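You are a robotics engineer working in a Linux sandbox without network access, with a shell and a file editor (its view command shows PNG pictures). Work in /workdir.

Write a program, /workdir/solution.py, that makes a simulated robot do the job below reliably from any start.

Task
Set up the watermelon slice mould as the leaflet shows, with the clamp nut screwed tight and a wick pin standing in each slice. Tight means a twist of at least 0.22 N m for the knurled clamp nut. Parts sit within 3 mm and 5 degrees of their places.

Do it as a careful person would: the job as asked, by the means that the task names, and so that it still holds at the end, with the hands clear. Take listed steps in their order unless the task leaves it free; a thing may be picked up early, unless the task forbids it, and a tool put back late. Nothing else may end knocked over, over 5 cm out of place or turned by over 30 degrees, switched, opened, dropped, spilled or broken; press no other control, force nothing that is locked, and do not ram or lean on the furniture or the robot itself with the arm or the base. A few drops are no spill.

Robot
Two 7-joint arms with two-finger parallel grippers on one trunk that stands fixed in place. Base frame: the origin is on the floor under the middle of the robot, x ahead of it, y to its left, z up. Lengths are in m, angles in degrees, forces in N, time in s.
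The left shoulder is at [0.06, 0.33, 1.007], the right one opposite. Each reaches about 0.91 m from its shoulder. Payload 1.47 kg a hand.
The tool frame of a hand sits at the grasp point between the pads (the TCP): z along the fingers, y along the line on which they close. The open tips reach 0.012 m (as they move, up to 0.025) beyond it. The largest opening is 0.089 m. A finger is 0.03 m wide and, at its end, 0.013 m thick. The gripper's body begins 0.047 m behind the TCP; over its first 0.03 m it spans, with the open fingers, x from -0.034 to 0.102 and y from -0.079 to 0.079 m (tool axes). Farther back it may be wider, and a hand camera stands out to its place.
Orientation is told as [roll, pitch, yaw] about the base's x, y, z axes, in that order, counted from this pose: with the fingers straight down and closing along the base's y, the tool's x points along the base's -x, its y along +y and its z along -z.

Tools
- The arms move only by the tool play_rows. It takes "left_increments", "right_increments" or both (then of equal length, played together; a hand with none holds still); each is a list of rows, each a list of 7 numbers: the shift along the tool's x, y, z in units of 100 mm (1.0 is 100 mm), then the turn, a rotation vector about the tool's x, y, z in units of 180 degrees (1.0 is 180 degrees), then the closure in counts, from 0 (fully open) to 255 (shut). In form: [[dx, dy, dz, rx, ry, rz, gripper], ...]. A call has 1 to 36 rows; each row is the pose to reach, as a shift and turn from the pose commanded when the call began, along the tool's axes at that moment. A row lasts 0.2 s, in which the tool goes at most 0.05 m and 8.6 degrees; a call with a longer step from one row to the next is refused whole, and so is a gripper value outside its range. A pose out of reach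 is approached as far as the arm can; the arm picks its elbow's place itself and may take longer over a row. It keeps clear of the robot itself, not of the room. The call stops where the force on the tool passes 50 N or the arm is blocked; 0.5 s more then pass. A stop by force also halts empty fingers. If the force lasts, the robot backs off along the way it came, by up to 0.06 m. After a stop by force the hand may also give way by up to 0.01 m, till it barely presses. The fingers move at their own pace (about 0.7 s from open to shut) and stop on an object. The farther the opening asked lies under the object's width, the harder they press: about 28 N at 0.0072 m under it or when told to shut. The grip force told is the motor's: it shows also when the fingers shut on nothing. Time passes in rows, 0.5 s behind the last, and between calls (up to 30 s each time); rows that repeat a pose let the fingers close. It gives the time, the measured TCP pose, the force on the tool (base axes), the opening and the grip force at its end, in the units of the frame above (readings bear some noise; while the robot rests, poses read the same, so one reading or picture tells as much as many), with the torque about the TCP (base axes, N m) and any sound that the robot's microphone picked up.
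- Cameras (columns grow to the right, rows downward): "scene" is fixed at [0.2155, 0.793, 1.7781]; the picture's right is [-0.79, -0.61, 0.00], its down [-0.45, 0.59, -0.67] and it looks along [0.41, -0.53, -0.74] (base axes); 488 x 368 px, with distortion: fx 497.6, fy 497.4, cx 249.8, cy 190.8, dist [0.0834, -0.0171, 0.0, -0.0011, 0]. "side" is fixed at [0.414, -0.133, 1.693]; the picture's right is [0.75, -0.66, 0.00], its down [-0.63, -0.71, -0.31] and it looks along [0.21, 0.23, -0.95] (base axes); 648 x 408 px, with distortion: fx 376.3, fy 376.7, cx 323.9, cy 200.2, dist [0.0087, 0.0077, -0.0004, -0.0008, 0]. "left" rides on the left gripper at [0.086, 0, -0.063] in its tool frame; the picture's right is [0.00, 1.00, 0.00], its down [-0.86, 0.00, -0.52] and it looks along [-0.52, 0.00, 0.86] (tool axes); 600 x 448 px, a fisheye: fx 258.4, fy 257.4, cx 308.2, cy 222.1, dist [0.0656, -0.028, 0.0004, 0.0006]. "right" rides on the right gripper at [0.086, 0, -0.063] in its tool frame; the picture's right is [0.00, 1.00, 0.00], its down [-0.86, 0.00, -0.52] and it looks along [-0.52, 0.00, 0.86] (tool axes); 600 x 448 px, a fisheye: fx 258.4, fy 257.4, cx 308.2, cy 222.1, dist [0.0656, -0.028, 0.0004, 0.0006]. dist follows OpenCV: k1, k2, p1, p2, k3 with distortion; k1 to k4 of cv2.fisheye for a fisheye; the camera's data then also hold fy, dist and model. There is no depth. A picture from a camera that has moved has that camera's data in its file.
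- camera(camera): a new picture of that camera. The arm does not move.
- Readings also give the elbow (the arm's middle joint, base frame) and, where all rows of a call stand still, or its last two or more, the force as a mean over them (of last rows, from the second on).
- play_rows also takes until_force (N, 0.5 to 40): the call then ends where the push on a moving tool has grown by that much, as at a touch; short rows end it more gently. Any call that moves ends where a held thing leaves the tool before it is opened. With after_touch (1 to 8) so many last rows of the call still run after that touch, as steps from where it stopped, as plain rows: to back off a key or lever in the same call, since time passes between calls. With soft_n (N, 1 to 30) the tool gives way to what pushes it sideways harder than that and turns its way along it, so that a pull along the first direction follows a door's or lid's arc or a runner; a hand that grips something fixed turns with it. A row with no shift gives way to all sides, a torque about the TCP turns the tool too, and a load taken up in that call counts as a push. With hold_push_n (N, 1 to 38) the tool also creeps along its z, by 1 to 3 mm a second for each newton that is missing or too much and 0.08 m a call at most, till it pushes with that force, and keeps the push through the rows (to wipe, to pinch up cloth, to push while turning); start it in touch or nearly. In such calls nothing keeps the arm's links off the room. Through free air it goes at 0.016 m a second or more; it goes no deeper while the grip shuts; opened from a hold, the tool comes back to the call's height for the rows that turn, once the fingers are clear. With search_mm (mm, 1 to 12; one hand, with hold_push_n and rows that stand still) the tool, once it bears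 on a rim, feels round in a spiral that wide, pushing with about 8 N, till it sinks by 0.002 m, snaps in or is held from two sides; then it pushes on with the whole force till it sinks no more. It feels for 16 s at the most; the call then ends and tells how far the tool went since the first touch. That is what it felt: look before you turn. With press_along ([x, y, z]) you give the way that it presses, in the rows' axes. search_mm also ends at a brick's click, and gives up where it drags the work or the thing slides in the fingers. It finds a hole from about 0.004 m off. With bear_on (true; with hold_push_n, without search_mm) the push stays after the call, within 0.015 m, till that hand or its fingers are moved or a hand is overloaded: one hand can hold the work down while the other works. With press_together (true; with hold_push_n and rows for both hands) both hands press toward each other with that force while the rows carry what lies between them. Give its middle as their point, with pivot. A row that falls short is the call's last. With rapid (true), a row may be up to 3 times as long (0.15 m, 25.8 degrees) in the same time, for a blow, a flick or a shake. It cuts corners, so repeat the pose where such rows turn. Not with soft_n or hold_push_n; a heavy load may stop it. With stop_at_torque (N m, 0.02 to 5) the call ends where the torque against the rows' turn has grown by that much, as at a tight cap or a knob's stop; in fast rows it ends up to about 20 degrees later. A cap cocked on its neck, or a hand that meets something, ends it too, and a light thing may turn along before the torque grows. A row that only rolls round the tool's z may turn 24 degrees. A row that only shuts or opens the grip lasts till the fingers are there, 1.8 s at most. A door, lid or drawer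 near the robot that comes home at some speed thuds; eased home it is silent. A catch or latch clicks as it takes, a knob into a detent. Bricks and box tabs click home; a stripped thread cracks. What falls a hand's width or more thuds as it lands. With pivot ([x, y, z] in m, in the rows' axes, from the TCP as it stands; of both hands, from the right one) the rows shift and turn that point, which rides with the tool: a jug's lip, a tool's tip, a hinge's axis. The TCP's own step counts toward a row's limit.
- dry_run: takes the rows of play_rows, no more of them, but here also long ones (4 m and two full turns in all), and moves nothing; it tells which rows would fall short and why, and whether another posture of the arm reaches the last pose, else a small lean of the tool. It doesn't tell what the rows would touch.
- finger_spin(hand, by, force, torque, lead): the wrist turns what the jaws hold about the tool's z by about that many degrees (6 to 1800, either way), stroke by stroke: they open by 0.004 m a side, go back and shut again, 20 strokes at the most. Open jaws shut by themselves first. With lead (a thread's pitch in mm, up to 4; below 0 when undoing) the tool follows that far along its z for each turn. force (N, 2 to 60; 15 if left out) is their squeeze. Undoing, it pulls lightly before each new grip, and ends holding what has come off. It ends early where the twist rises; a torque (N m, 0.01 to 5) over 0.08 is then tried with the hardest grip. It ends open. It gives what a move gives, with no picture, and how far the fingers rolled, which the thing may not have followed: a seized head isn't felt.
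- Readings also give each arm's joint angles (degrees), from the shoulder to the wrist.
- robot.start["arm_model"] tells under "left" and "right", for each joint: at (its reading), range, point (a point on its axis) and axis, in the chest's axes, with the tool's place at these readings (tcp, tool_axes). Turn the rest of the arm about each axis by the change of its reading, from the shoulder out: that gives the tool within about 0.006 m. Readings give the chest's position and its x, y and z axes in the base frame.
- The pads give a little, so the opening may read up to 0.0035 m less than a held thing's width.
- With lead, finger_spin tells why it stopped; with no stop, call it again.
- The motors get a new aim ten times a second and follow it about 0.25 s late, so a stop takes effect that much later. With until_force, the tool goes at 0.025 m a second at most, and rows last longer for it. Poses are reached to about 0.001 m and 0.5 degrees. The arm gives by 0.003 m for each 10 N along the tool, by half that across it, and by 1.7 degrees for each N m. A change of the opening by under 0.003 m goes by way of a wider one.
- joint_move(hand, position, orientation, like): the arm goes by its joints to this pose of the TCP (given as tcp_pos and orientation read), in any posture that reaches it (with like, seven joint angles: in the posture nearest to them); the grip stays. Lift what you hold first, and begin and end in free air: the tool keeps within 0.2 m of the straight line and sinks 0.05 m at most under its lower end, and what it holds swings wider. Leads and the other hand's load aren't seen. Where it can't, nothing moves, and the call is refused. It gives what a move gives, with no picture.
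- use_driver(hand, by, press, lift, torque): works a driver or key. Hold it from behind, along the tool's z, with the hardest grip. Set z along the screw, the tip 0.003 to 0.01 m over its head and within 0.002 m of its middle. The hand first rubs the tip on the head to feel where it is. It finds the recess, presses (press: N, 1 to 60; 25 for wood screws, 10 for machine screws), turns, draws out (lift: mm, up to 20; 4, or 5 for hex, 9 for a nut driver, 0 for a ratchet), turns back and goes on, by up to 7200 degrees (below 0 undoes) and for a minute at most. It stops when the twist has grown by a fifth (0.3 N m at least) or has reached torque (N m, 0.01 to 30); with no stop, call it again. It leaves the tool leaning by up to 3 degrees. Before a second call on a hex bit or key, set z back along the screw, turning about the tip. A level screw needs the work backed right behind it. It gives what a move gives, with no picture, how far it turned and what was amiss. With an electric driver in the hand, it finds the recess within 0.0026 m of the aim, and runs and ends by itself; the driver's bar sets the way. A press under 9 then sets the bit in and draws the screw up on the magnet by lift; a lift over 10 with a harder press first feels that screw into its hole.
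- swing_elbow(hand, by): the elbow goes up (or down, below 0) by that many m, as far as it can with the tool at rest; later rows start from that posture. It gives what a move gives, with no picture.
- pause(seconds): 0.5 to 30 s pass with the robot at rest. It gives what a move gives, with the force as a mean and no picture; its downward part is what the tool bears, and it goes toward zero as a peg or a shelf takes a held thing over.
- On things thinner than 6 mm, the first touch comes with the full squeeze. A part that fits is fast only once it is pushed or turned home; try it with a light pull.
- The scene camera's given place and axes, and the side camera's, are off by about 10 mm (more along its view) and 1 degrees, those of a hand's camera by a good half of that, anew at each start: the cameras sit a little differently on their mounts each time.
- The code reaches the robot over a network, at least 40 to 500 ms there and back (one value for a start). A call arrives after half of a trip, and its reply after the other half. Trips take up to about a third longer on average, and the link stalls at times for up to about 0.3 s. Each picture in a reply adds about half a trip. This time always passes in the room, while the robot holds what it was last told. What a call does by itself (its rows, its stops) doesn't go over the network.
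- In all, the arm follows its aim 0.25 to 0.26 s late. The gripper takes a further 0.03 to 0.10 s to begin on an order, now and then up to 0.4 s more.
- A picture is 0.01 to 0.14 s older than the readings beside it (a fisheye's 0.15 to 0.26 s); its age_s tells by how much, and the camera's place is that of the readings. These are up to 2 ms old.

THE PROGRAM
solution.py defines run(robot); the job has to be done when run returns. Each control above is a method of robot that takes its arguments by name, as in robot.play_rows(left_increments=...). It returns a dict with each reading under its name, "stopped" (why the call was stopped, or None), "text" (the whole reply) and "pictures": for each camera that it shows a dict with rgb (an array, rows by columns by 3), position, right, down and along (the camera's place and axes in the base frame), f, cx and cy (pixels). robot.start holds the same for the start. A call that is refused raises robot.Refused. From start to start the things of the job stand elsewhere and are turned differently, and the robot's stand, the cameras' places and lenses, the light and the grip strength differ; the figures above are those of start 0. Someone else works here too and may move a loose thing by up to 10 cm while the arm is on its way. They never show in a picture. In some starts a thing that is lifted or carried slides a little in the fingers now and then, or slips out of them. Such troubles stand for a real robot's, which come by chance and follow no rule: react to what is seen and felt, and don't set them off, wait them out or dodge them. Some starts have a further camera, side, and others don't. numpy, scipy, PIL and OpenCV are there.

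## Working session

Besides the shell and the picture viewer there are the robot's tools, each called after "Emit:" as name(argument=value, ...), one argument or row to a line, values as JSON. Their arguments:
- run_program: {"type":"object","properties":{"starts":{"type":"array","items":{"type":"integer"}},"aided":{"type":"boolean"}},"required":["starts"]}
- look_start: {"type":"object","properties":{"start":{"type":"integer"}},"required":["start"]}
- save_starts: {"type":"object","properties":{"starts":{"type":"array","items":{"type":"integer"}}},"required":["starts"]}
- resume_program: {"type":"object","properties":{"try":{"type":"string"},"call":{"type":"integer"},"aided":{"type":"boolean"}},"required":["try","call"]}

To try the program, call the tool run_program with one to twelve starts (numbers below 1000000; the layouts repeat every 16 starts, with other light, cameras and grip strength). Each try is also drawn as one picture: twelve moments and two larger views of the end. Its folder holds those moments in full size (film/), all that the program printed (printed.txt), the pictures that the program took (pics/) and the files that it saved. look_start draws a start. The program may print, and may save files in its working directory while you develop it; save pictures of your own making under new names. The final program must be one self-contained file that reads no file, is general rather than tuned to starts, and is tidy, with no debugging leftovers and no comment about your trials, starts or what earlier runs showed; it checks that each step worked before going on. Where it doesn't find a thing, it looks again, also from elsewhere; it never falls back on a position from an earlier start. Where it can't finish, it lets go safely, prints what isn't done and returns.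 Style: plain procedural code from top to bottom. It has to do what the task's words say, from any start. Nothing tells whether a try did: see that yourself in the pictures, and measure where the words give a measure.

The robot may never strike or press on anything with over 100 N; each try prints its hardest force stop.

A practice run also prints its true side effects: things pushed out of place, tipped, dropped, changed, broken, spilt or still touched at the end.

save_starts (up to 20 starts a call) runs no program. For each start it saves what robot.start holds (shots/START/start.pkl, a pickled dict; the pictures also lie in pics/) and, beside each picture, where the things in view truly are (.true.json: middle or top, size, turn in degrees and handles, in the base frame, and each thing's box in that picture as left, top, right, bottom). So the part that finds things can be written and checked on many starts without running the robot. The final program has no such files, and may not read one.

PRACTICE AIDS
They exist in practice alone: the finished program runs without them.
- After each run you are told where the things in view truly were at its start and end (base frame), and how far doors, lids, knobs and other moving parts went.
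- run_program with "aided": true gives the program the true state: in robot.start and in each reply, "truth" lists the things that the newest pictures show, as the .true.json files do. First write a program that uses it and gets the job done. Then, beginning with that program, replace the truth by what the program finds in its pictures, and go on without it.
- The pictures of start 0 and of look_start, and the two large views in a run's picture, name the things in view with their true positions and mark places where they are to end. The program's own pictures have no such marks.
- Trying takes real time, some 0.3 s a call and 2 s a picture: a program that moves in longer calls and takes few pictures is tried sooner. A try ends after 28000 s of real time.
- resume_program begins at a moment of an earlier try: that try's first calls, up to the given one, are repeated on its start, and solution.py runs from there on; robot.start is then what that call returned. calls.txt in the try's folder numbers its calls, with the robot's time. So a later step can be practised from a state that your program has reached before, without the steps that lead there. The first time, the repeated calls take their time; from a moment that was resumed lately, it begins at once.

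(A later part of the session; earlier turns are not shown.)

```bash
cd /workdir && cat src/2_camera.py
```

```text
# ---------------------------------------------------------------- the hand cameras

CAMERA_AT = np.array([0.086, 0, -0.063])
CAMERA_AXES = np.array([[0, -0.8556, -0.5176], [1, 0, 0], [0, -0.5176, 0.8556]])
MOUNT = {hand: np.zeros(6) for hand in SIDE}    # shift (m) and turn (rad) of each camera on its hand
BALANCE = {hand: np.ones(3) for hand in SIDE}   # gains that take the colour cast out


def look(hand):
    """A picture, with all that is needed to use it later."""
    picture = ROBOT["link"].camera(camera=hand)["pictures"][hand]
    shot = dict(picture, hand=hand, tool=FRAME[hand], rgb=picture["rgb"].astype(np.float32))
    shot["clear"] = clear_view(shot, NOW[hand + "_grip_width"])
    return shot


def camera_of(shot):
    """Place and axes of the camera."""
    mount = MOUNT[shot["hand"]]
    axes = shot["tool"][:3, :3] @ CAMERA_AXES @ cv2.Rodrigues(mount[3:])[0]
    return apply(shot["tool"], CAMERA_AT + mount[:3]), axes


def lens(shot, angle):
    return np.polyval([*shot["dist"][3::-1], 1], angle * angle)


def project(shot, points):
    eye, axes = camera_of(shot)
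    x, y, z = np.moveaxis((points - eye) @ axes, -1, 0)
    off_axis = np.hypot(x, y) + 1e-12
    angle = np.minimum(np.arctan2(off_axis, z), 1.45)
    scale = angle * lens(shot, angle) / off_axis
    return np.stack([shot["cx"] + shot["f"] * scale * x, shot["cy"] + shot["fy"] * scale * y], -1)


def rays(shot, pixels):
    """Lines of sight, in the camera's axes."""
    x, y = (pixels[..., 0] - shot["cx"]) / shot["f"], (pixels[..., 1] - shot["cy"]) / shot["fy"]
    angle = radius = np.hypot(x, y) + 1e-12
    for _ in range(6):
        angle = radius / lens(shot, angle)
    return np.stack([x / radius * np.sin(angle), y / radius * np.sin(angle), np.cos(angle)], -1)


def meet_level(shot, sight, z):
    eye, axes = camera_of(shot)
    way = sight @ axes.T
    return eye + way * (z - eye[2]) / way[:, 2:]


def sample(image, pixels):
    where = np.resize(pixels, (pixels.size // 512 + 1, 256, 2)).astype(np.float32)
    values = cv2.remap(image, where, None, cv2.INTER_LINEAR).reshape(-1, *image.shape[2:])
    return values[:pixels.size // 2].reshape(pixels.shape[:-1] + image.shape[2:])


def paint(image, pixels, value):
    cv2.fillConvexPoly(image, cv2.convexHull(np.round(pixels * 8).astype(np.int32)), value, shift=3)


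def tip_reach(opening):
    """How far the finger tips stand out beyond the TCP."""
    return np.interp(opening, [0.033, 0.046, 0.067, 0.089], [0.025, 0.0233, 0.0193, 0.012])


def clear_view(shot, opening):
    """1 where the picture shows the room, 0 on the gripper and outside the lens."""
    v, u = np.indices(shot["rgb"].shape[:2])
    clear = (np.hypot(u - shot["cx"], v - shot["cy"]) < 1.12 * shot["f"]).astype(np.float32)
    clear[:2] = clear[-2:] = 0
    pad, tip = opening / 2, tip_reach(opening)
    finger = [box((-0.016, 0.016), (pad - 0.0005, pad + 0.009), (tip - 0.039, tip + 0.001), 0.01),
              box((-0.01, 0.01), (pad, pad + 0.015), (tip - 0.039, tip + 0.001), 0.01),
              box((-0.021, 0.021), (pad - 0.002, pad + 0.024), (tip - 0.05, tip - 0.027), 0.01),
              box((-0.022, 0.022), (pad - 0.004, pad + 0.045), (-0.06, tip - 0.042), 0.01)]
    body = box((-0.03, 0.034), (-0.075, 0.075), (-0.06, -0.046), 0.01)
    for piece in [body] + finger + [points * [1, -1, 1] for points in finger]:
        paint(clear, project(shot, apply(shot["tool"], piece)), 0)
    return clear


def view_pose(hand, target, tilt, spin, distance, aside=0.0):
    """A tool pose whose camera has the target in front of it."""
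    sight = CAMERA_AXES @ [aside, -0.2, 1]
    pose = tool_at((0, 0, 0), [0, tilt, bearing(hand, target) + 180 + spin])
    pose = shifted(pose, target - apply(pose, CAMERA_AT + distance * sight / length(sight)))
    return raised(within_reach(hand, pose, target, 0.625), 0.1)


def view(hand, target, *how):
    travel(hand, view_pose(hand, target, *how))
    return look(hand)


# ---------------------------------------------------------------- the pan

RIM_RADIUS, RIM_HEIGHT, PAN_FLOOR = 0.0772, 0.047, 0.015
GLARE = {"rim": 0.0}    # how much larger the bright rim looks than it is
MAT_COLOUR = np.array([0.82, 1.0, 0.92])
CALIBRATION_VIEWS = [(35, -95, 0.19), (5, -60, 0.17), (10, 0, 0.26, 0.45), (8, 0, 0.19, -0.45), (35, 95, 0.19)]


def level_grid(middle, half, step):
    across = np.arange(-round(half / step), round(half / step) + 1) * step
    return middle + grid(across, across, [0.0])[:, :, 0]


def rings(middle, angles, radii):
    return middle + np.array([level(a) for a in angles])[:, None] * np.asarray(radii)[:, None]


def ring_scores(shot, image, places, step, radius, faint):
    """How well a bright disc of this radius, round each place of a level grid, fits an image."""
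    pixels = project(shot, places)
    slopes = np.gradient(cv2.GaussianBlur(sample(image, pixels), (0, 0), 1.2))
    weight = sample(shot["clear"], pixels) / (np.hypot(*slopes) + faint)
    around = level_grid(np.zeros(3), radius + 3 * step, step)
    distance = length(around, axis=2) + 1e-9
    ring = np.exp(-0.5 * ((distance - radius) / step) ** 2)
    return -sum(cv2.filter2D(slopes[i] * weight, -1, ring * around[..., i] / distance / ring.sum(),
                             borderType=cv2.BORDER_CONSTANT) for i in (0, 1))


def search_rim(shots, middle, half, heights, step):
    """Score and middle of the best rim near a place. Several pictures may disagree a little."""
    best = (-1.0, middle)
    for height in heights:
        places = level_grid(middle + height * UP, half + RIM_RADIUS, step)
        scores = [ring_scores(shot, np.log(shot["rgb"].min(2) + 20), places, step, RIM_RADIUS, 0.02) for shot in shots]
        score = np.mean([ndimage.maximum_filter(s, 3 * len(shots) - 2) for s in scores], 0)
        if score.max() > best[0]:
            best = score.max(), places.reshape(-1, 3)[score.argmax()]
    return best


def slot_heading(shot, middle, near):
    """The heading of the pan, within 30 degrees of near, from the six slots in its wall."""
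    angles = near + np.arange(0, 360, 0.5)
    pixels = project(shot, rings(middle, angles, np.linspace(0.071, 0.073, 4)))
    pale = np.log(sample(shot["rgb"].min(2), pixels).mean(1) + 20)
    seen = ndimage.gaussian_filter1d(sample(shot["clear"], pixels).min(1), 8, mode="wrap") > 0.97
    dip = ndimage.gaussian_filter1d(pale, 10, mode="wrap") - ndimage.gaussian_filter1d(pale, 2, mode="wrap")
    return angles[np.clip(dip * seen, 0, 0.15).reshape(6, -1).sum(0).argmax()] - 30


def rim_edge(shot, middle, reach):
    """Lines of sight to the outer edge of the rim."""
    pixels = project(shot, rings(middle, range(0, 360, 3), RIM_RADIUS + np.arange(-reach, reach, 0.0001)))
    colours = sample(shot["rgb"], pixels)
    fall = -ndimage.gaussian_filter1d(colours.min(2), 5, axis=1, order=1, mode="nearest")
    line, at = np.arange(len(fall)), fall.argmax(1)
    inner = colours[line, np.maximum(at - 12, 0)]
    good = (at > 4) & (at < fall.shape[1] - 5) & (fall[line, at] > 0.9) & (inner.min(1) > 0.72 * inner.max(1))
    good &= sample(shot["clear"], pixels).min(1) > 0.99
    return rays(shot, pixels[line, at][good])


def rim_slots(shot, middle, yaw, reach):
    """Lines of sight to the middles of the wall slots, and their angles in the pan."""
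    across = np.arange(-reach - 0.006, reach + 0.006, 0.0001)[:, None, None]
    found, angles = [], []
    for angle in range(30, 360, 60):
        strip = rings(middle, [yaw + angle], np.linspace(0.0712, 0.0724, 4)) + across * level(yaw + angle + 90)
        pixels = project(shot, strip)
        pale = sample(shot["rgb"].min(2), pixels).mean(1)
        slope = ndimage.gaussian_filter1d(pale, 4, order=1, mode="nearest")
        pair = np.minimum(-slope[:-46], slope[46:])
        at = pair.argmax() + 23
        if pair.max() < 0.5 or sample(shot["clear"], pixels).min() < 0.99 or not 45 < at < len(pale) - 45:
            continue
        dark = pale[at - 15:at + 15].min()
        sides = [np.flatnonzero(run <= dark + 0.6 * (np.median(run[-12:]) - dark))
                 for run in (pale[at:at + 45], pale[at:at - 45:-1])]
        if all(len(side) for side in sides) and 25 < sides[0][-1] + sides[1][-1] < 68:
            found.append(pixels[at + (sides[0][-1] - sides[1][-1]) // 2].mean(0))
            angles.append(angle)
    return rays(shot, np.reshape(found, (-1, 2))), np.array(angles)


def rim_marks(shot, middle, yaw, reach):
    return (rim_edge(shot, middle, reach), *rim_slots(shot, middle, yaw, reach))


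def rim_misfit(shot, marks, middle, yaw):
    edge, slots = (meet_level(shot, sight, middle[2]) - middle for sight in marks[:2])
    angles = np.radians(yaw + marks[2])
    return np.r_[(length(edge, axis=1) - RIM_RADIUS - GLARE["rim"]) / 0.0006,
                 (slots[:, 1] * np.cos(angles) - slots[:, 0] * np.sin(angles)) / 0.0004]


def calibrate(shots, rough):
    """Work out where the pan is and how the cameras sit, from pictures of its rim."""
    def misfit(x):
        MOUNT.update(left=x[:6], right=x[6:12])
        GLARE["rim"] = x[16]
        parts = [rim_misfit(shot, found, x[12:15], math.degrees(x[15])) for shot, found in zip(shots, marks)]
        return np.concatenate(parts + [x[:12] / 0.011, [x[16] / 0.0002]])

    middles = [search_rim([shot], rough, 0.03, np.arange(-0.03, 0.031, 0.005), 0.0015)[1] for shot in shots]
    yaw = np.median([slot_heading(shot, middle, 0) for shot, middle in zip(shots, middles)])
    marks = [rim_marks(shot, middle, yaw, 0.004) for shot, middle in zip(shots, middles)]
    x = np.r_[np.zeros(12), np.median(middles, 0), math.radians(yaw), 0]
    for _ in range(3):
        x = least_squares(misfit, x, loss="soft_l1", x_scale=1e-3).x
        errors = misfit(x)
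        marks = [rim_marks(shot, x[12:15], math.degrees(x[15]), 0.002) for shot in shots]
    FRAME["pan"] = pose_at(x[12:15] - RIM_HEIGHT * UP, [0, 0, math.degrees(x[15])])
    for hand in SIDE:
        mat = apply(FRAME["pan"], box((0.11, 0.19), (-0.25, 0.25), (0, 0), 0.01))
        colours = np.vstack([sample(shot["rgb"], project(shot, mat))[sample(shot["clear"], project(shot, mat)) > 0.99]
                             for shot in shots if shot["hand"] == hand])
        BALANCE[hand] = MAT_COLOUR / np.median(colours / (colours[:, 1:2] + 1e-6), 0)
    return (np.abs(errors) < 0.7).sum() > 70 * len(shots)


def track_pan(shot):
    """Follow the pan, which lies loose on the board. Tells whether it was seen."""
    middle, yaw = apply(FRAME["pan"], RIM_HEIGHT * UP), heading(FRAME["pan"][:, 0])
    for search in (0, 0.12):
        if search:
            score, middle = search_rim([shot], middle, search, [0], 0.0015)
            yaw = slot_heading(shot, middle, yaw)
            if score < 0.4:
                break
        x = np.zeros(3)
        for reach in (0.004, 0.002):
            marks = rim_marks(shot, middle + [x[0], x[1], 0], yaw + x[2], reach)
            fit = least_squares(lambda x: np.r_[rim_misfit(shot, marks, middle + [x[0], x[1], 0], yaw + x[2]),
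                                                x / [0.002, 0.002, 0.6]],
                                x, loss="cauchy", f_scale=0.7, x_scale=[1e-3, 1e-3, 1])
            x = fit.x
        if (np.abs(fit.fun) < 0.8).sum() > 30:
            FRAME["pan"] = pose_at(middle + [x[0], x[1], -RIM_HEIGHT], [0, 0, yaw + x[2]])
            return True
    return False
```

```bash
cd /workdir && cat src/3_things.py
```

```text
# ---------------------------------------------------------------- the things of the job

# Convex pieces. The first piece of a part is the one that shows its colour best.
SHAPES = {
    "core": [cylinder(0.017, 0, 0.032)],
    "divider": [box((-0.03, 0.03), (-0.001, 0.001), (0, 0.032)), box((-0.012, 0.012), (-0.001, 0.001), (0.032, 0.048))],
    "nut": [cylinder(0.016, 0.02, 0.038), cylinder(0.019, 0, 0.003), cylinder(0.008, 0.003, 0.02)],
    "pin": [cylinder(0.006, 0.049, 0.06)],
    "board": [box((-0.02, 0.06), (0.11, 0.32), (0, 0.0145)), box((-0.065, 0.025), (-0.286, -0.144), (0, 0.019))],
}
DESK = -0.009
ROUND_THE_BOARD = [
    box((-0.5, 0.6), (-0.8, 0.8), (DESK, DESK)),
    box((-0.105, 0.205), (-0.35, 0.35), (DESK, 0)),
    box((-0.6, 0.6), (-0.8, -0.57), (0, 0.6)),      # the wall beside the desk
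    *[box((0.23 + 0.012 * k, 0.5), (-0.4, 0.4), (0, 0.012 + 0.021 * k)) for k in range(12)],    # the leaflet
]
PAN_PIECES = [
    cylinder(0.075, 0, PAN_FLOOR), cylinder(0.006, 0, 0.058),
    *[rings(RIM_HEIGHT * UP, [a, a + 15], [0.0703, 0.0778]).reshape(-1, 3) for a in range(0, 360, 15)],
]
STORES = {
    "divider": [pose_at((0.02, 0.125 + 0.036 * k, 0)) for k in range(6)],
    "pin": [pose_at((x, y, 0)) for y in (-0.16, -0.215, -0.27) for x in (0.01, -0.05)],
}
SEATS = {
    "core": [pose_at(PAN_FLOOR * UP, [0, 0, 30])],
    "divider": [pose_at(0.0425 * level(a) + PAN_FLOOR * UP, [0, 0, a]) for a in (270, 330, 30, 90, 210, 150)],
    "nut": [pose_at(0.054 * UP)],
    "pin": [pose_at(0.048 * level(a) + 0.005 * UP) for a in (60, 120, 0, 180, 300, 240)],
}
BOARD = {"kind": "board"}
PARTS = []      # each has its kind and seat, the frame that it is on, its pose in that frame, and the grasps that failed


def pose_of(part):
    return FRAME[part["on"]] @ part["pose"]


def note_pose(part, frame, pose):
    part.update(on=frame, pose=inverse(FRAME[frame]) @ pose)


def middle_of(kind, pose):
    return apply(pose, SHAPES[kind][0].mean(0))


def pieces_of(kind, pose):
    return [apply(pose, piece) for piece in SHAPES[kind]]


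def surroundings(part):
    """The convex pieces of everything that lies on the desk, but for this part."""
    pieces = [apply(FRAME["board"], piece) for piece in ROUND_THE_BOARD]
    pieces += [apply(FRAME["pan"], piece) for piece in PAN_PIECES]
    if part is not BOARD:
        pieces += pieces_of("board", FRAME["board"])
    for other in PARTS:
        if other is not part and other["on"] in ("pan", "board", "room"):
            pieces += pieces_of(other["kind"], pose_of(other))
    return pieces


def map_cell(points):
    return (points[..., :2] - [0.1, -0.9]) / 0.0015


def height_map(part):
    heights = np.zeros((1200, 800), np.float32)
    for piece in sorted(surroundings(part), key=lambda piece: piece[:, 2].max()):
        paint(heights, map_cell(piece), float(piece[:, 2].max()))
    return heights


def ground(heights, points):
    cell = np.clip(np.round(map_cell(points)).astype(int), 0, [799, 1199])
    return heights[cell[..., 1], cell[..., 0]]


def in_sight(shot, points, heights):
    way = camera_of(shot)[0] - points
    way /= length(way, axis=-1, keepdims=True)
    seen = sample(shot["clear"], project(shot, points)) > 0.99
    for distance in np.r_[0.002:0.04:0.002, 0.04:0.1:0.003]:
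        probe = points + distance * way
        seen &= probe[..., 2] > ground(heights, probe)
    return seen


# ---------------------------------------------------------------- seeing parts

# How far a pose may be off: three shifts, then three turns.
STANDING = np.array([0.006, 0.006, 0.0001, 0.2, 0.2, 6])
SLOTTED = np.array([0.0002, 0.0002, 0.0001, 3, 3, 0.2])
SEATED = np.array([0.0005, 0.0005, 0.002, 3, 3, 1])
ANYHOW = np.array([0.01, 0.01, 0.01, 20, 20, 20])


def belonging(shot, kind):
    """For each pixel, from 0 to 1, how clearly it has the colour of this kind of thing."""
    if kind not in shot:
        r, g, b = np.moveaxis(np.log(cv2.GaussianBlur(shot["rgb"], (0, 0), 0.7) * BALANCE[shot["hand"]] + 8), 2, 0)
        red, yellow = r - g, g - b
        dark = np.percentile(g[shot["clear"] > 0], 70) - g
        margins = {"core": [(red - yellow - 0.22) / 0.25],
                   "divider": [(yellow - red - 0.52) / 0.35, (0.04 - red) / 0.15],
                   "pin": [(yellow - 0.6) / 0.35, (red + 0.04) / 0.15],
                   "nut": [(dark - 0.45) / 0.25, (0.15 - abs(red)) / 0.08, (0.17 - abs(yellow)) / 0.08],
                   "board": [(red - 0.05) / 0.2, (yellow - 0.15) / 0.15, (0.7 - yellow) / 0.2]}[kind]
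        shot[kind] = np.clip(0.5 + np.min(margins, 0), 0, 1).astype(np.float32)
    return shot[kind]


def contour(shot, piece):
    """Points all round the outline of a convex piece, as the camera sees it."""
    eye, axes = camera_of(shot)
    local = (piece - eye) @ axes
    order = cv2.convexHull(np.float32(1000 * local[:, :2] / np.maximum(local[:, 2:], 0.01)), returnPoints=False)[:, 0]
    corners = piece[np.r_[order, order[0]]]
    along = np.r_[0, np.cumsum(length(np.diff(project(shot, corners), axis=0), axis=1))]
    marks = np.linspace(0, along[-1], max(8, round(along[-1] / 1.5)), endpoint=False)
    return np.stack([np.interp(marks, along, corners[:, i]) for i in range(3)], -1)


def silhouette(shot, pieces):
    mask = np.zeros(shot["clear"].shape, np.float32)
    for piece in pieces:
        paint(mask, project(shot, contour(shot, piece)), 1)
    return mask


def look_alikes(shot, part):
    """Where the picture shows other known parts of the same kind."""
    others = [other for other in PARTS if other["kind"] == part["kind"] and other is not part and other["on"]]
    mask = silhouette(shot, [piece for other in others for piece in pieces_of(other["kind"], pose_of(other))])
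    return cv2.dilate(mask, np.ones((3, 3)))


def outline_edges(shot, kind, pose, heights, others, reach):
    """Visible points of a part's outline, their outward directions, and how far out the picture has the edge."""
    pieces = pieces_of(kind, pose)
    loops = [contour(shot, piece) for piece in pieces]
    along = np.vstack([np.roll(project(shot, loop), -1, 0) - np.roll(project(shot, loop), 1, 0) for loop in loops])
    outward = along[:, ::-1] * [1, -1] / (length(along, axis=1, keepdims=True) + 1e-9)
    points = np.vstack(loops)
    outside = project(shot, points) + 2.5 * outward
    usable = (sample(silhouette(shot, pieces) + others, outside) < 0.5) & (sample(shot["clear"], outside) > 0.99)
    usable &= in_sight(shot, points, heights)
    points, outward = points[usable], outward[usable]
    offsets = np.arange(-reach - 2, reach + 2.1, 0.2)
    pixels = project(shot, points)[:, None] + offsets[:, None] * outward[:, None]
    ends = -5 * ndimage.gaussian_filter1d(sample(belonging(shot, kind), pixels), 4, 1, 1, mode="nearest")
    ends *= ndimage.minimum_filter1d(sample(shot["clear"], pixels), 15, 1) * (np.abs(offsets) <= reach + 0.5)
    rough = offsets[(ends * (1 - 0.5 * np.abs(offsets) / (reach + 2))).argmax(1)]
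    sharpness = length(ndimage.gaussian_filter1d(sample(shot["rgb"], pixels), 3, 1, 1, mode="nearest"), axis=2)
    edge = offsets[(sharpness * np.exp(-0.5 * ((offsets - rough[:, None]) / 1.3) ** 2)).argmax(1)]
    return points, outward, np.where(ends.max(1) > 0.1, edge, np.nan)


def matches(shots, part, pose):
    """For each picture: the visible points of the outline, and the share of them that it bears out."""
    heights = height_map(part)
    edges = [outline_edges(shot, part["kind"], pose, heights, look_alikes(shot, part), 3)[2] for shot in shots]
    return np.array([(len(edge), (np.abs(edge) < 1.3).sum() / max(1, len(edge))) for edge in edges])


def fit(shots, part, pose, spread, reaches=(10, 5, 3, 2), about=None):
    """The pose near this one whose outline fits the pictures best. The spread is in the axes of about."""
    def changed(x):
        return about @ pose_at(x[:3] * spread[:3], x[3:] * spread[3:]) @ inverse(about) @ pose

    def misfit(x):
        now = changed(x)
        errors = np.concatenate([((project(shot, apply(now, points)) - pixels) * outward).sum(1)
                                 for shot, points, outward, pixels in edges]) / tolerance
        return np.r_[np.sign(errors) * np.sqrt(np.log1p(errors ** 2)) * 0.5, x]

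    about = pose if about is None else about
    heights, others, x = height_map(part), [look_alikes(shot, part) for shot in shots], np.zeros(6)
    for reach in reaches:
        edges, tolerance = [], 0.3 * reach
        for shot, mask in zip(shots, others):
            points, outward, edge = outline_edges(shot, part["kind"], changed(x), heights, mask, reach)
            points, outward, edge = (values[np.isfinite(edge)] for values in (points, outward, edge))
            edges.append((shot, apply(inverse(changed(x)), points), outward,
                          project(shot, points) + edge[:, None] * outward))
        x = least_squares(misfit, x, max_nfev=6).x
    return changed(x)


def fit_pin(shot, upright):
    """The pose of a pin that leans in its hole, from the bright top of its head; None if that is not seen."""
    r, g, b = np.moveaxis(shot["rgb"] * BALANCE[shot["hand"]], 2, 0)
    places = level_grid(apply(upright, 0.059 * UP), 0.017, 0.0002)
    scores = ring_scores(shot, np.float32(np.minimum(r, g) - 0.7 * b), places, 0.0002, 0.006, 15)
    top = places.reshape(-1, 3)[scores.argmax()]
    if scores.max() < 0.17:
        return None
    return turned(upright, np.degrees(np.cross(UP, top - upright[:3, 3]) / 0.06), upright[:3, 3])


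def fit_core_face(shots, pose):
    """The pose of the core from the grooves and the bore in its top face."""
    face = level_grid(0.032 * UP, 0.018, 0.0006).reshape(-1, 3)
    face = face[length(face[:, :2], axis=1) < 0.018]
    spokes = face @ np.array([level(a) for a in range(0, 360, 30)]).T
    groove = ((spokes[:, ::2] > 0.0123) & (np.abs(np.roll(spokes, 3, 1)[:, ::2]) < 0.0021)).any(1)
    solid = ~groove & (spokes[:, 1::2].max(1) > 0.0066) & (length(face[:, :2], axis=1) < 0.0165)
    redness = [cv2.GaussianBlur(shot["rgb"][..., 0] - shot["rgb"][..., 1], (0, 0), 0.7) for shot in shots]

    def misfit(x):
        points = apply(pose @ pose_at([x[0] / 1000, x[1] / 1000, 0], [0, 0, x[2]]), face)
        seen = [sample(image, project(shot, points)) for shot, image in zip(shots, redness)]
        return np.concatenate([(s - s.mean()) / (s.std() + 1) - (solid - solid.mean()) / solid.std() for s in seen])

    x = min(([0, 0, yaw] for yaw in range(-30, 30, 3)), key=lambda x: length(misfit(x)))
    x = minimize(lambda x: length(misfit(x)), x, method="Nelder-Mead",
                 options={"initial_simplex": x + np.diag([1, 1, 3, 0])[:, :3], "xatol": 0.03}).x
    return pose @ pose_at([x[0] / 1000, x[1] / 1000, 0], [0, 0, x[2]])


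def evidence(shots, part, points):
    """For each point: the pictures that show the part's colour there, less twice those that show none."""
    heights = height_map(part)
    coloured, known = [], []
    for shot in shots:
        pixels, others = project(shot, points), look_alikes(shot, part)
        image = cv2.dilate(belonging(shot, part["kind"]), np.ones((3, 3))) * shot["clear"]
        known.append(sample(cv2.dilate(others, np.ones((3, 3))), pixels) > 0.5)
        coloured.append((sample(image, pixels) > 0.5) & ~known[-1])
    likely = (np.sum(coloured, 0) >= min(2, len(shots))) & (points[..., 2] > ground(heights, points) - 0.001)
    score = np.full(likely.shape, -2.0)
    score[likely] = sum(np.where(yes[likely], 1, -2.0 * ~unsure[likely]) * in_sight(shot, points[likely], heights)
                        for shot, yes, unsure in zip(shots, coloured, known))
    return score


def sightings(shots, part):
    """Places on the desk where the pictures agree on the part's colour, the clearest first."""
    points = apply(FRAME["board"], grid(np.arange(-0.14, 0.24, 0.004), np.arange(-0.56, 0.44, 0.004),
                                        np.arange(DESK + 0.001, 0.075, 0.0045)))
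    score = evidence(shots, part, points)
    labels, count = ndimage.label(score >= 2, np.ones((3, 3, 3)))
    blobs = sorted(range(1, count + 1), key=lambda i: -((score[labels == i] - 1) ** 2).sum())
    return [np.average(points[labels == i], 0, (score[labels == i] - 1) ** 2) for i in blobs[:4]]


def fit_quality(shots, part, pose):
    """From 0 to 1: how well a pose explains both the edges and the colour in the pictures."""
    counts, shares = matches(shots, part, pose).T
    inside = near = 1e-9
    for shot in shots:
        mask = cv2.dilate(silhouette(shot, pieces_of(part["kind"], pose)), np.ones((3, 3)))
        colour = (belonging(shot, part["kind"]) > 0.7) * shot["clear"] * (1 - look_alikes(shot, part))
        inside += (colour * mask).sum()
        near += (colour * cv2.dilate(mask, np.ones((21, 21)))).sum()
    return counts @ shares / (counts.sum() + 20) * inside / near


def search_pose(shots, part, place):
    """The pose of a part that stands, leans or lies about this place, and its quality."""
    kind, across = part["kind"], np.arange(-0.05, 0.0501, 0.002)
    cloud = place + grid(across, across, across)
    score = evidence(shots, part, cloud)
    body = np.vstack([piece.mean(0) + (piece - piece.mean(0)) * share
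                      for piece in SHAPES[kind] for share in (0.3, 0.6, 0.9)]) - SHAPES[kind][0].mean(0)
    spots = np.argwhere(score >= max(2, 0.6 * score.max()))
    spots = spots[::len(spots) // 250 + 1]
    guesses = []
    for tilt in range(0, 181 if len(spots) else 0, 15):
        for yaw in np.linspace(0, 360, max(1, round(20 * math.sin(math.radians(tilt)))), endpoint=False):
            for spin in range(0, 180, 15) if kind == "divider" else [0]:
                pose = pose_at(angles=[0, tilt, yaw]) @ pose_at(angles=[0, 0, spin])
                cells = np.clip(spots[:, None] + np.round(apply(pose, body) / 0.002).astype(int), 0, len(across) - 1)
                worth = score[tuple(cells.T)].mean(0)
                spot = cloud[tuple(spots[worth.argmax()])]
                guesses.append((worth.max(), shifted(pose, spot - middle_of(kind, pose))))
    tried, best = [], (None, 0.0)
    for _, pose in sorted(guesses, key=lambda guess: -guess[0]):
        if len(tried) < 10 and all(length((pose - other)[:3, :3]) > 0.55 for other in tried):
            tried.append(pose)
            pose = fit(shots, part, pose, ANYHOW, (8, 5, 3), pose_at(middle_of(kind, pose)))
            best = max(best, (pose, fit_quality(shots, part, pose)), key=lambda found: found[1])
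    return best
```

```bash
cd /workdir && cat src/4_planner.py
```

```text
# ---------------------------------------------------------------- choosing a grasp

# The ways to hold each kind: height of the point between the pads, turn about the part's axis, width there,
# openings for coming and for going, and how far the point may lie from the finger's end and from its middle.
HOLDS = {
    "core": [dict(height=0.023, yaw=0, width=0.034, coming=0.054, going=0.044, insets=[10, 6], shifts=[0, 6])],
    "divider": [dict(height=0.036, yaw=0, width=0.002, coming=0.018, going=0.009, insets=[10, 7], shifts=[0, 6]),
                dict(height=0.022, yaw=90, width=0.06, coming=0.072, going=0.067, insets=[5, 0.4], shifts=[0, 14.6])],
    "nut": [dict(height=0.03, yaw=0, width=0.032, coming=0.05, going=0.042, insets=[8, 5], shifts=[0, 6])],
    "pin": [dict(height=0.055, yaw=0, width=0.012, coming=0.028, going=0.0155, insets=[6, 3.6], shifts=[0, 4, 8, 11])],
}
SYMMETRY = {"core": 60, "divider": 180, "nut": 15, "pin": 15}
FREE_SPOTS = [(-0.07, 0.12), (0.13, 0.08), (0.13, -0.08), (-0.07, -0.1), (0.12, 0.2), (0.1, -0.2), (-0.065, 0.22)]
UPWARD = np.array([math.cos(rise) * level(a) + math.sin(rise) * UP
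                   for a in np.arange(0, 360, 7.5) for rise in np.radians(np.arange(0, 91, 5))])


@functools.cache
def hand_pieces(width, opening):
    """Boxes round the hand and its wrist while the fingers travel between these openings."""
    inner, outer, tip = width / 2, opening / 2, tip_reach(width)
    finger = [box((-0.015, 0.015), (inner, outer + 0.013), (-0.013, tip)),
              box((-0.018, 0.018), (inner, outer + 0.02), (-0.025, -0.013)),
              box((-0.02, 0.02), (inner, outer + 0.038), (-0.047, -0.025))]
    return np.array(finger + [piece * [1, -1, 1] for piece in finger] + [
        box((-0.036, 0.06), (-0.079, 0.079), (-0.077, -0.047)),
        box((0.06, 0.115), (-0.03, 0.03), (-0.1, -0.047)),
        box((-0.07, 0.05), (-0.05, 0.05), (-0.25, -0.09))])


def obstacles_of(part):
    """Some directions, and how far each piece of the surroundings reaches along each of them."""
    directions = FRAME["pan"][:3, :3] @ UPWARD.T
    return directions, np.array([(piece @ directions).max(0) for piece in surroundings(part)], np.float32)


def clearance(obstacles, pieces):
    directions, extents = obstacles
    return min((np.float32(piece @ directions).min(0) - extents).max(1).min() for piece in pieces)


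def strain(hand, tools, height):
    """How awkward it is for the arm to take each of these poses, and to lift from it to that height."""
    lifted = tools.copy()
    lifted[:, 2, 3] = FRAME["pan"][2, 3] + height
    span, twist, bend, spin = np.abs(arm_posture(hand, np.stack([tools, lifted])))
    pitch = np.degrees(np.arcsin(np.clip(tools[:, 2, 0], -1, 1)))
    roll = np.degrees(np.arctan2(tools[:, 2, 1], -tools[:, 2, 2]))
    able = ((span > 0.28) & (span < 0.644) & (twist < 95) & (bend > 15) & (spin < 150)).all(0)
    able &= (np.abs(roll) < 50) & (pitch > -50) & (pitch < 70)
    cost = spin[0] / 30 + 200 * np.maximum(0, span.max(0) - 0.615) + (np.abs(pitch - 10) + np.abs(roll)) / 10
    return np.where(able, cost, np.inf)


def grasps_of(holds):
    """Each hold with each pose of the tool on the part, and its drawback."""
    for rank, hold in enumerate(holds):
        shifts = sorted({sign * shift for shift in hold["shifts"] for sign in (1, -1)}, key=abs)
        for inset, shift in itertools.product(hold["insets"], shifts):
            off_pad = pose_at([shift / 1000, 0, inset / 1000 - tip_reach(hold["width"])])
            for tilt in sorted(range(-150, 151, 5), key=lambda tilt: abs(tilt - 10)):
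                drawback = 10 * rank + 2 * (hold["insets"][0] - inset) + 0.04 * shift ** 2
                yield hold, tool_at(hold["height"] * UP, [0, tilt, hold["yaw"]]) @ off_pad, drawback


def carrying_height(hold):
    return hold["height"] + 0.112


def best_pose(hand, poses, hold, grasp, opening, obstacles, limit):
    """Of these poses of a part, the one that suits the grasp best, and its cost if that is under the limit."""
    best = limit, None
    costs = strain(hand, np.array(poses) @ grasp, carrying_height(hold)) if limit > 0 and poses else []
    for i in np.argsort(costs):
        if costs[i] >= best[0]:
            break
        gap = clearance(obstacles, apply(poses[i] @ grasp, hand_pieces(hold["width"], opening)))
        cost = costs[i] + 2000 * max(0, 0.008 - gap)
        if gap > 0.0002 and cost < best[0]:
            best = cost, poses[i]
    return best


def plan_move(part, frame, goals):
    """The cheapest way to bring a part to one of these poses in a frame, or None."""
    kind, obstacles = part["kind"], obstacles_of(part)
    turns = [pose_at(angles=[0, 0, a]) for a in range(0, 360, SYMMETRY[kind])]
    starts = [pose_of(part) @ turn for turn in turns]
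    ends = [FRAME[frame] @ goal @ turn for goal in goals for turn in turns]
    plan, lowest = None, 1000
    for (hold, grasp, drawback), hand in itertools.product(grasps_of(HOLDS[kind]), SIDE):
        drawback += 3 * sum(who == hand and length(grasp - how) < 0.4 for who, how in part["failed"])
        first, start = best_pose(hand, starts, hold, grasp, hold["coming"], obstacles, lowest - drawback)
        if start is None:
            continue
        second, end = best_pose(hand, ends, hold, grasp, hold["going"], obstacles, lowest - drawback - first)
        if end is not None:
            lowest = drawback + first + second
            plan = dict(hand=hand, hold=hold, grasp=grasp, start=start, frame=frame, goal=inverse(FRAME[frame]) @ end)
    return plan


def plan_touch(pin, top):
    """A hand, and the pose in which its shut fingers rest on the top of a pin, as upright as may be."""
    obstacles, options = obstacles_of(pin), []
    for hand, spin, shift in itertools.product(SIDE, range(-90, 91, 15), (0, 0.005)):
        toward = bearing(hand, top)
        tool = tool_at(top + tip_reach(0) * UP - shift * level(toward), [0, 0, toward + 180 + spin])
        tool = within_reach(hand, tool, top, 0.635)
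        tilt = 180 - lean(tool)
        tool = shifted(tool, 0.006 * math.tan(math.radians(tilt)) * UP)
        gap = clearance(obstacles, apply(tool, hand_pieces(0, 0)))
        options.append((tilt + abs(spin) / 30 + 100 * shift + 3000 * max(0, 0.005 - gap), hand, tool))
    return min(options, key=lambda option: option[0])[1:]


def resting_places(part):
    """Free places on the board: those where the part can stand, and those where it can lie."""
    kind, obstacles = part["kind"], obstacles_of(part)
    standing = STORES.get(kind) or [pose_at((x, y, 0), [0, 0, a]) for x, y in FREE_SPOTS for a in (0, 30)]
    taken = [pose_of(other)[:3, 3] for other in PARTS if other is not part and other["on"] == "board"]
    standing = [pose for pose in standing
                if all(length((FRAME["board"] @ pose)[:3, 3] - place) > 0.01 for place in taken)]
    lying = []
    for (x, y), yaw in itertools.product(FREE_SPOTS, range(0, 360, 30)):
        pose = pose_at(angles=[0, 90, yaw]) @ pose_at(angles=[0, 0, 90 * (kind == "divider")])
        corners = np.vstack(pieces_of(kind, pose))
        lying.append(shifted(pose, [x - corners[:, 0].mean(), y - corners[:, 1].mean(), -corners[:, 2].min()]))

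    def free(pose):
        return clearance(obstacles, pieces_of(kind, FRAME["board"] @ shifted(pose, 0.007 * UP))) > 0.0065

    return [pose for pose in standing if free(pose)], [pose for pose in lying if free(pose)]


def choose_plan(part):
    """Straight to its seat; failing that, stand the part up; failing that, lay it down another way."""
    plan = plan_move(part, "pan", [part["seat"]])
    standing, lying = resting_places(part) if plan is None else ([], [])
    for goals in (standing, lying):
        plan = plan or plan_move(part, "board", goals)
    if plan is None:
        raise Setback(f"no hand can get hold of the {part['kind']}")
    return plan
```

```bash
cd /workdir && cat src/5_job.py; cat dev/x2.py; cat dev/x3.py
```

```text
# ---------------------------------------------------------------- finding things

SEARCH_VIEWS = [(-8, -115), (0, 0), (-8, 115)]


def nearer_hand(place):
    return min(SIDE, key=lambda hand: length(place - shoulder(hand)))


def survey():
    """Find the pan and calibrate the cameras on it. Returns the pictures taken."""
    rows = {}
    for hand in SIDE:
        AIM[hand], OPENING[hand] = FRAME[hand], WIDEST
        inward = np.clip(AIM[hand][1, 3], -0.3, 0.36) - AIM[hand][1, 3]
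        rows[hand + "_increments"] = [row_to(hand, shifted(AIM[hand], [0, y, 0])) for y in np.linspace(0, inward, 9)]
    call("play_rows", **rows)
    for x, z in ((0.58, 0.98), (0.52, 1.03), (0.62, 1.02)):
        for hand in ("right", "left"):
            swing(hand, tool_at([x, 0.02 + 0.19 * SIDE[hand], z], [0, 32, 180 - 15 * SIDE[hand]]))
        call("pause", seconds=0.5)
        shots = [look(hand) for hand in SIDE]
        rough = search_rim(shots, np.array([0.7, 0.03, 0.79]), 0.25, np.arange(-0.08, 0.081, 0.008), 0.003)[1]
        dbg("rough", rough)  #dev
        FRAME["pan"] = pose_at(rough - RIM_HEIGHT * UP)
        views = [view(hand, rough, *how) for hand in ("right", "left") for how in CALIBRATION_VIEWS]
        if calibrate(views, rough):
            FRAME["board"] = FRAME["pan"]
            FRAME["board"] = fit(views, BOARD, FRAME["pan"], STANDING)
            dbg("calibrated", FRAME["pan"][:3, 3], FRAME["board"][:3, 3], heading(FRAME["board"][:, 0]))  #dev
            return shots + views
    raise Setback("the pan was not found")


def look_round(place, distance):
    return [view(nearer_hand(place), place, tilt, spin, distance) for tilt, spin in SEARCH_VIEWS]


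def settle(part, shots, pose):
    """Note a pose that was found. One that is nearly upright is made so."""
    if part["kind"] in ("core", "nut") and (lean(pose) < 20 or part["kind"] == "core" and lean(pose) > 160):
        floor = ground(height_map(part), pose[:3, 3])
        pose = fit(shots, part, pose_at([pose[0, 3], pose[1, 3], floor]), STANDING)
    note_pose(part, "room", pose)


def find(part, shots=None):
    """Search for a part: in the pictures given, round the place where it was last, then all over the board."""
    spots = [middle_of(part["kind"], part["pose"])] + [apply(FRAME["board"], (0.03, y, 0)) for y in (0, 0.25, -0.25)]
    for spot in spots:
        wide = shots or look_round(np.r_[spot[:2], FRAME["board"][2, 3]], 0.28)
        for place in sightings(wide, part):
            close = shots or look_round(place, 0.17)
            pose, quality = search_pose(close, part, place)
            dbg("search", part["kind"], place, quality)  #dev
            if quality > 0.5:
                return settle(part, close, pose)
        shots = None
    raise Setback(f"the {part['kind']} was not found")


def lose(part, reason):
    note_pose(part, "room", pose_of(part))
    part["on"] = None
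    raise Setback(f"the {part['kind']} {reason}")


def borne_out(shots, part, pose):
    counts, shares = matches(shots, part, pose).T
    dbg("  match", counts, shares)  #dev
    return counts.sum() > 8 and counts @ shares > 0.5 * counts.sum()


def update(part, shot, pose):
    """The pose of a part that is about to be taken, as a new picture shows it."""
    if part["on"] == "room":
        pose = fit([shot], part, pose, STANDING, about=pose_at(middle_of(part["kind"], pose)))
        if part["kind"] == "core" and lean(pose) < 5:
            pose = fit_core_face([shot], pose)
        seen = pose
    else:
        seen = fit([shot], part, pose, SLOTTED)
        dbg("  board", (fit([shot], BOARD, FRAME["board"], STANDING) - FRAME["board"])[:3, 3] * 1000)  #dev
    if not borne_out([shot], part, seen):
        lose(part, "is not where it was")
    note_pose(part, part["on"], pose)
    dbgpart("update", part, seen)  #dev
    return pose


# ---------------------------------------------------------------- moving a part

# How far above its end a part meets the opening that it has to go into.
ENTRIES = {"pan": {"core": 0.028, "divider": 0.032, "nut": 0.004, "pin": 0.01},
           "board": {"divider": 0.0145, "pin": 0.019}}
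NUDGES = [(0, 0), (1, 0), (0, 1), (-1, 0), (0, -1), (1, 1), (-1, 1), (-1, -1), (1, -1), (2, 0), (0, 2), (-2, 0), (0, -2)]


def backed_off(tool, distance):
    """The pose drawn back upward, in the plane of the pads."""
    way = UP - tool[2, 1] * tool[:3, 1]
    return shifted(tool, distance * way / length(way))


def take(part, plan):
    """Close the fingers on a part and lift it. Tells whether the plan still held."""
    hand, hold, grasp, pose = plan["hand"], plan["hold"], plan["grasp"], plan["start"]
    travel(hand, backed_off(pose @ grasp, 0.06), hold["coming"])
    for height in (0.03, 0.008):
        pose = update(part, look(hand), pose)
        change = inverse(plan["start"]) @ pose
        if length(change[:3, 3]) > 0.003 or abs(heading(change[:, 0])) > 8:
            return False
        if move(hand, backed_off(pose @ grasp, height), rest=2, until_force=8):
            lose(part, "is in the way of the fingers")
        if part["on"] != "room":
            break
    if move(hand, backed_off(pose @ grasp, 0.008), until_force=8) or move(hand, pose @ grasp, step=0.003, rest=1, until_force=8):
        lose(part, "is in the way of the fingers")
    dbghand("at", hand)  #dev
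    move(hand, opening=0)
    dbghand("shut", hand)  #dev
    if not -0.004 < NOW[hand + "_grip_width"] - hold["width"] < 0.002 or NOW[hand + "_grip_width"] < 0.001:
        lose(part, "is not between the fingers")
    note_pose(part, hand, pose)
    part["pose"][1, 3] = inverse(grasp)[1, 3]
    move(hand, shifted(AIM[hand], 0.021 * UP), step=0.007)
    return True


def feel_in(hand, goal, entry):
    """Lower the hand to this pose, feeling for the opening on the way. Tells whether it got there."""
    def height():
        return FRAME[hand][2, 3] - goal[2, 3]

    ahead = level(heading(goal[:, 1]) + 90)
    aim = goal
    for x, y in NUDGES if entry else []:
        above = shifted(aim, (entry + 0.003) * UP)
        aim = shifted(goal, 0.0015 * (x * ahead + y * np.cross(UP, ahead)))
        if move(hand, above, shifted(aim, (entry + 0.003) * UP), step=0.005, rest=1, until_force=6):
            dbghand("!! early", hand)  #dev
            return False
        move(hand, shifted(aim, (entry - 0.0035) * UP), step=0.002, rest=2)
        dbghand("entry %.1f" % (1000 * (height() - entry)), hand)  #dev
        if height() < entry - 0.002:
            break
        dbg("!! blocked")  #dev
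    for _ in range(4):
        aim = shifted(aim, (FRAME[hand] - aim)[:3, 3] * [1, 1, 0])
        move(hand, shifted(aim, -0.002 * UP), step=0.004, rest=2, until_force=7)
        dbghand("down %.1f" % (1000 * height()), hand)  #dev
        if height() < 0.001:
            return True
        if height() > entry - 0.002:
            break
    return False


def put(part, plan):
    """Carry a part to its goal, feel it in and let go."""
    hand, kind, frame = plan["hand"], part["kind"], plan["frame"]
    entry = ENTRIES[frame].get(kind, 0)

    def goal():
        return FRAME[frame] @ plan["goal"] @ inverse(part["pose"])

    dbgpart("lifted", part)  #dev
    go(hand, shifted(goal(), (entry + 0.022) * UP), height=carrying_height(plan["hold"]))
    shot = look(hand)
    if frame == "pan":
        track_pan(shot)
        dbgpan()  #dev
    dbgpart("hover", part)  #dev
    borne_out([shot], part, pose_of(part))  #dev
    if not feel_in(hand, goal(), entry):
        raise Setback(f"the {kind} does not go in")
    dbgpart("in", part)  #dev
    move(hand, opening=plan["hold"]["going"])
    part.update(on=frame, pose=plan["goal"])
    move(hand, backed_off(AIM[hand], 0.055), step=0.025, rest=2)


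def check_seat(part, shots):
    """Whether the pictures show a part in its seat."""
    seat = FRAME["pan"] @ part["pose"]
    pose = fit(shots, part, seat, SLOTTED if part["kind"] == "pin" else SEATED)
    dbgpart("seated", part, pose)  #dev
    dbg("  off", (pose - seat)[:3, 3] * 1000, lean(pose))  #dev
    borne_out(shots, part, pose)
    return True


def install(part):
    """Bring a part to its seat, however often it has to be found and taken again."""
    for _ in range(10):
        plan = None
        try:
            if part["on"] is None:
                find(part)
            plan = choose_plan(part)
            dbgplan(part, plan)  #dev
            if not take(part, plan):
                continue
            put(part, plan)
            if plan["frame"] == "pan":
                shot = look(plan["hand"])
                track_pan(shot)
                if check_seat(part, [shot]):
                    return
        except Setback as setback:
            print("Trying again:", setback)
            dbgtrouble(part)  #dev
            if plan is None:
                break
            hand = plan["hand"]
            part["failed"].append((hand, plan["grasp"]))
            if part["on"] == hand:
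                if NOW[hand + "_grip_width"] > 0.001:
                    raise
                note_pose(part, "room", pose_of(part))
                part["on"] = None
            move(hand, opening=plan["hold"]["coming"])
            move(hand, raised(AIM[hand], 0.13))
    raise Setback(f"a {part['kind']} could not be put in its place")


# ---------------------------------------------------------------- the clamp nut

PITCH = 0.00125
STROKE = 210
TWIST = 0.33


def roll(hand, by, sink=0.0, **stops):
    """Turn the tool about its own axis. Returns how far it turned."""
    start, shares = AIM[hand], np.linspace(0, 1, math.ceil(abs(by) / 22) + 1)[1:]
    closure = row_to(hand, start)[6]
    rows = [[0, 0, float(10 * sink * share), 0, 0, float(by / 180 * share), closure] for share in shares]
    reply = call("play_rows", **{hand + "_increments": rows}, **stops)
    AIM[hand] = start @ pose_at(sink * UP, [0, 0, by])
    if reply["stopped"]:
        lose_aim()
        if "asked" not in reply["stopped"]:
            raise Setback(reply["stopped"])
        return min(by - 1, angles_of(hand, start)[2] - angles_of(hand, AIM[hand])[2])
    return by


def tighten(nut):
    """Run the nut down stroke by stroke, then twist it tight while bearing on the pan."""
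    knob = apply(pose_of(nut), 0.049 * UP)
    hand = nearer_hand(knob)
    grip = tool_at(knob, [0, 0, bearing(hand, knob) + 180 + STROKE / 2])
    above, near, grip = (within_reach(hand, shifted(grip, z * UP), knob, 0.646) for z in (0.04, 0.012, 0))
    travel(hand, above, 0.044)
    move(hand, near, step=0.02)
    move(hand, grip, step=0.004, rest=1)
    for _ in range(14):
        move(hand, opening=0)
        by = roll(hand, STROKE, PITCH * STROKE / 360, stop_at_torque=0.12)
        dbghand("stroke %d" % by, hand)  #dev
        move(hand, opening=0.042)
        roll(hand, -max(by, 1))
        if by < STROKE:
            break
    idle = NOW[hand + "_moment"][2]
    move(hand, opening=0)
    move(hand, shifted(AIM[hand], -0.005 * UP), rest=3)
    twist = 0
    for _ in range(20):
        roll(hand, 1.5)
        twist = abs(NOW[hand + "_moment"][2] - idle)
        dbghand("twist %.2f" % twist, hand)  #dev
        if twist > TWIST:
            break
    move(hand, shifted(AIM[hand], 0.005 * UP), opening=0.044)
    move(hand, above, rest=2)
    shot = look(hand)
    track_pan(shot)
    dbgpan()  #dev
    nut["pose"] = pose_at(RIM_HEIGHT * UP)
    check_seat(nut, [shot])
    if twist < TWIST:
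        raise Setback("the nut does not get tight")


# ---------------------------------------------------------------- the job

def run(robot):
    robot = dbgwrap(robot)  #dev
    ROBOT["link"], FRAME["room"] = robot, np.eye(4)
    read(robot.start)
    PARTS[:] = [dict(kind=kind, seat=seat, failed=[], on="board" if kind in STORES else None,
                     pose=STORES[kind][i] if kind in STORES else np.eye(4))
                for kind in SEATS for i, seat in enumerate(SEATS[kind])]
    try:
        shots = survey()
        for part in PARTS:
            if part["on"] is None:
                find(part, shots)
        for part in PARTS:
            install(part)
            if part["kind"] == "nut":
                tighten(part)
    except Setback as setback:
        print("Not done:", setback)
    for hand in SIDE:
        park(hand)
    dbgend()  #dev

def pinline(tag):
    T=DEV["truth"]; row=['.']*6
    for x in T:
        if 'pin' in x['name'].split():
            d=apply(inverse(FRAME["pan"]),np.array(x['centre']))
            if np.hypot(*d[:2])<0.06:
                k=int(np.argmin([length(d[:2]-p[:2,3]) for p in SEATS["pin"]])); row[k]=str(x['tilt'])
    print("PINS %-10s t%.0f"%(tag,NOW["time"])," ".join(row)); return row
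def begin(robot):
    robot = dbgwrap(robot)
    ROBOT["link"], FRAME["room"] = robot, np.eye(4)
    read(robot.start)
    PARTS[:] = [dict(kind=kind, seat=seat, failed=[], on="board" if kind in STORES else None,
                     pose=STORES[kind][i] if kind in STORES else np.eye(4))
                for kind in SEATS for i, seat in enumerate(SEATS[kind])]
    shots = survey()
    for part in PARTS:
        if part["on"] is None: find(part, shots)
    pins=[]
    for p in [p for p in PARTS if p["kind"]=="pin"]:
        try:
            plan=choose_plan(p)
            if take(p,plan): put(p,plan); pins.append(p)
        except Setback as e:
            print("!! skip",e); dbgtrouble(p); p["on"]=None; move(plan["hand"],opening=0.03); move(plan["hand"],raised(AIM[plan["hand"]],0.13))
        pinline("put")
    return pins
def offset(shot,p):
    q=fit_pin(shot,FRAME["pan"]@p["seat"])
    return None if q is None else (apply(q,0.06*UP)-apply(FRAME["pan"]@p["seat"],0.06*UP))*[1,1,0]

def run0(robot):
    pins=begin(robot); rng=np.random.default_rng(int(abs(NOW["left_elbow"][0])*1e4))
    hand=nearer_hand(FRAME["pan"][:3,3]); last=None
    for rnd in range(75):
        shot=view(hand,apply(FRAME["pan"],0.065*UP),0,0,0.15); track_pan(shot)
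        offs=[offset(shot,p) for p in pins]; H=np.array([length(o) if o is not None else np.nan for o in offs])
        print("OFFS",*(H*1000).round(1),"|",*pinline("look"))
        if last:
            o2=offs[k]; u=-off/length(off)
            print("NUDGE",*last,"%.1f %.1f"%((o2@u*1000,o2@np.cross(UP,u)*1000) if o2 is not None else (99,99)),"%.0f"%(180-lean(tool)),arc,slow,hold)
            print("CREEP",rows+hold+2*arc+slow,*["%.1f>%.1f"%(a*1000,b*1000) for j,(a,b) in enumerate(zip(H0,H)) if j!=k])
        H0=H; k=int(np.nanargmax(H)); p=pins[k]; off=offs[k]
        i=[q is p for q in PARTS].index(True)-8; before=pinline("before")[i]
        over,depth,rows,arc,slow,hold=rng.choice([2.2,2.9]),rng.choice([1.8,3.0]),rng.choice([2,3]),rng.choice([0,1]),rng.choice([0,1]),rng.choice([1,2])
        top=apply(FRAME["pan"]@p["seat"],0.06*UP)+off; u=-off/length(off); v=np.cross(UP,u)
        spoil=np.nanmax(H)<0.0036
        if spoil: print("DONE",rnd); over=6.0; arc=0
        hand,tool=plan_touch(p,top)
        if rng.random()<0.5 and lean(tool)>179: tool=shifted(turned(tool,-8*level(bearing(hand,top)+90),top),0.0008*UP)
        park(OTHER[hand]); go(hand,shifted(tool,0.006*UP),0,height=0.115,rest=1)
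        low=shifted(tool,-depth/1000*UP); r=over/1000; end=r*u-off
        path=[end*s for s in np.linspace(0,1,rows+1)[1:]]
        if arc: path=[(r*(0.4*u+0.92*v)-off)*s for s in np.linspace(0,1,rows+1)[1:]]+[r*(1.1*u)-off,r*(0.5*u-0.9*v)-off]; end=path[-1]
        move(hand,*[shifted(tool,z*UP) for z in (0.004,0.002,0.001)]+[low]*2+[shifted(low,w) for w in path]+[shifted(low,end)]*hold+[shifted(tool,end+z*UP) for z in ((-depth/2000,0.0005) if slow else ())+(0.003,0.008)])
        last=None if spoil else (i,over,depth,rows,before,pinline("nudge%d"%i)[i],"%.1f %.0f"%(length(off)*1000,heading(off)))
    for h in SIDE: park(h)
```

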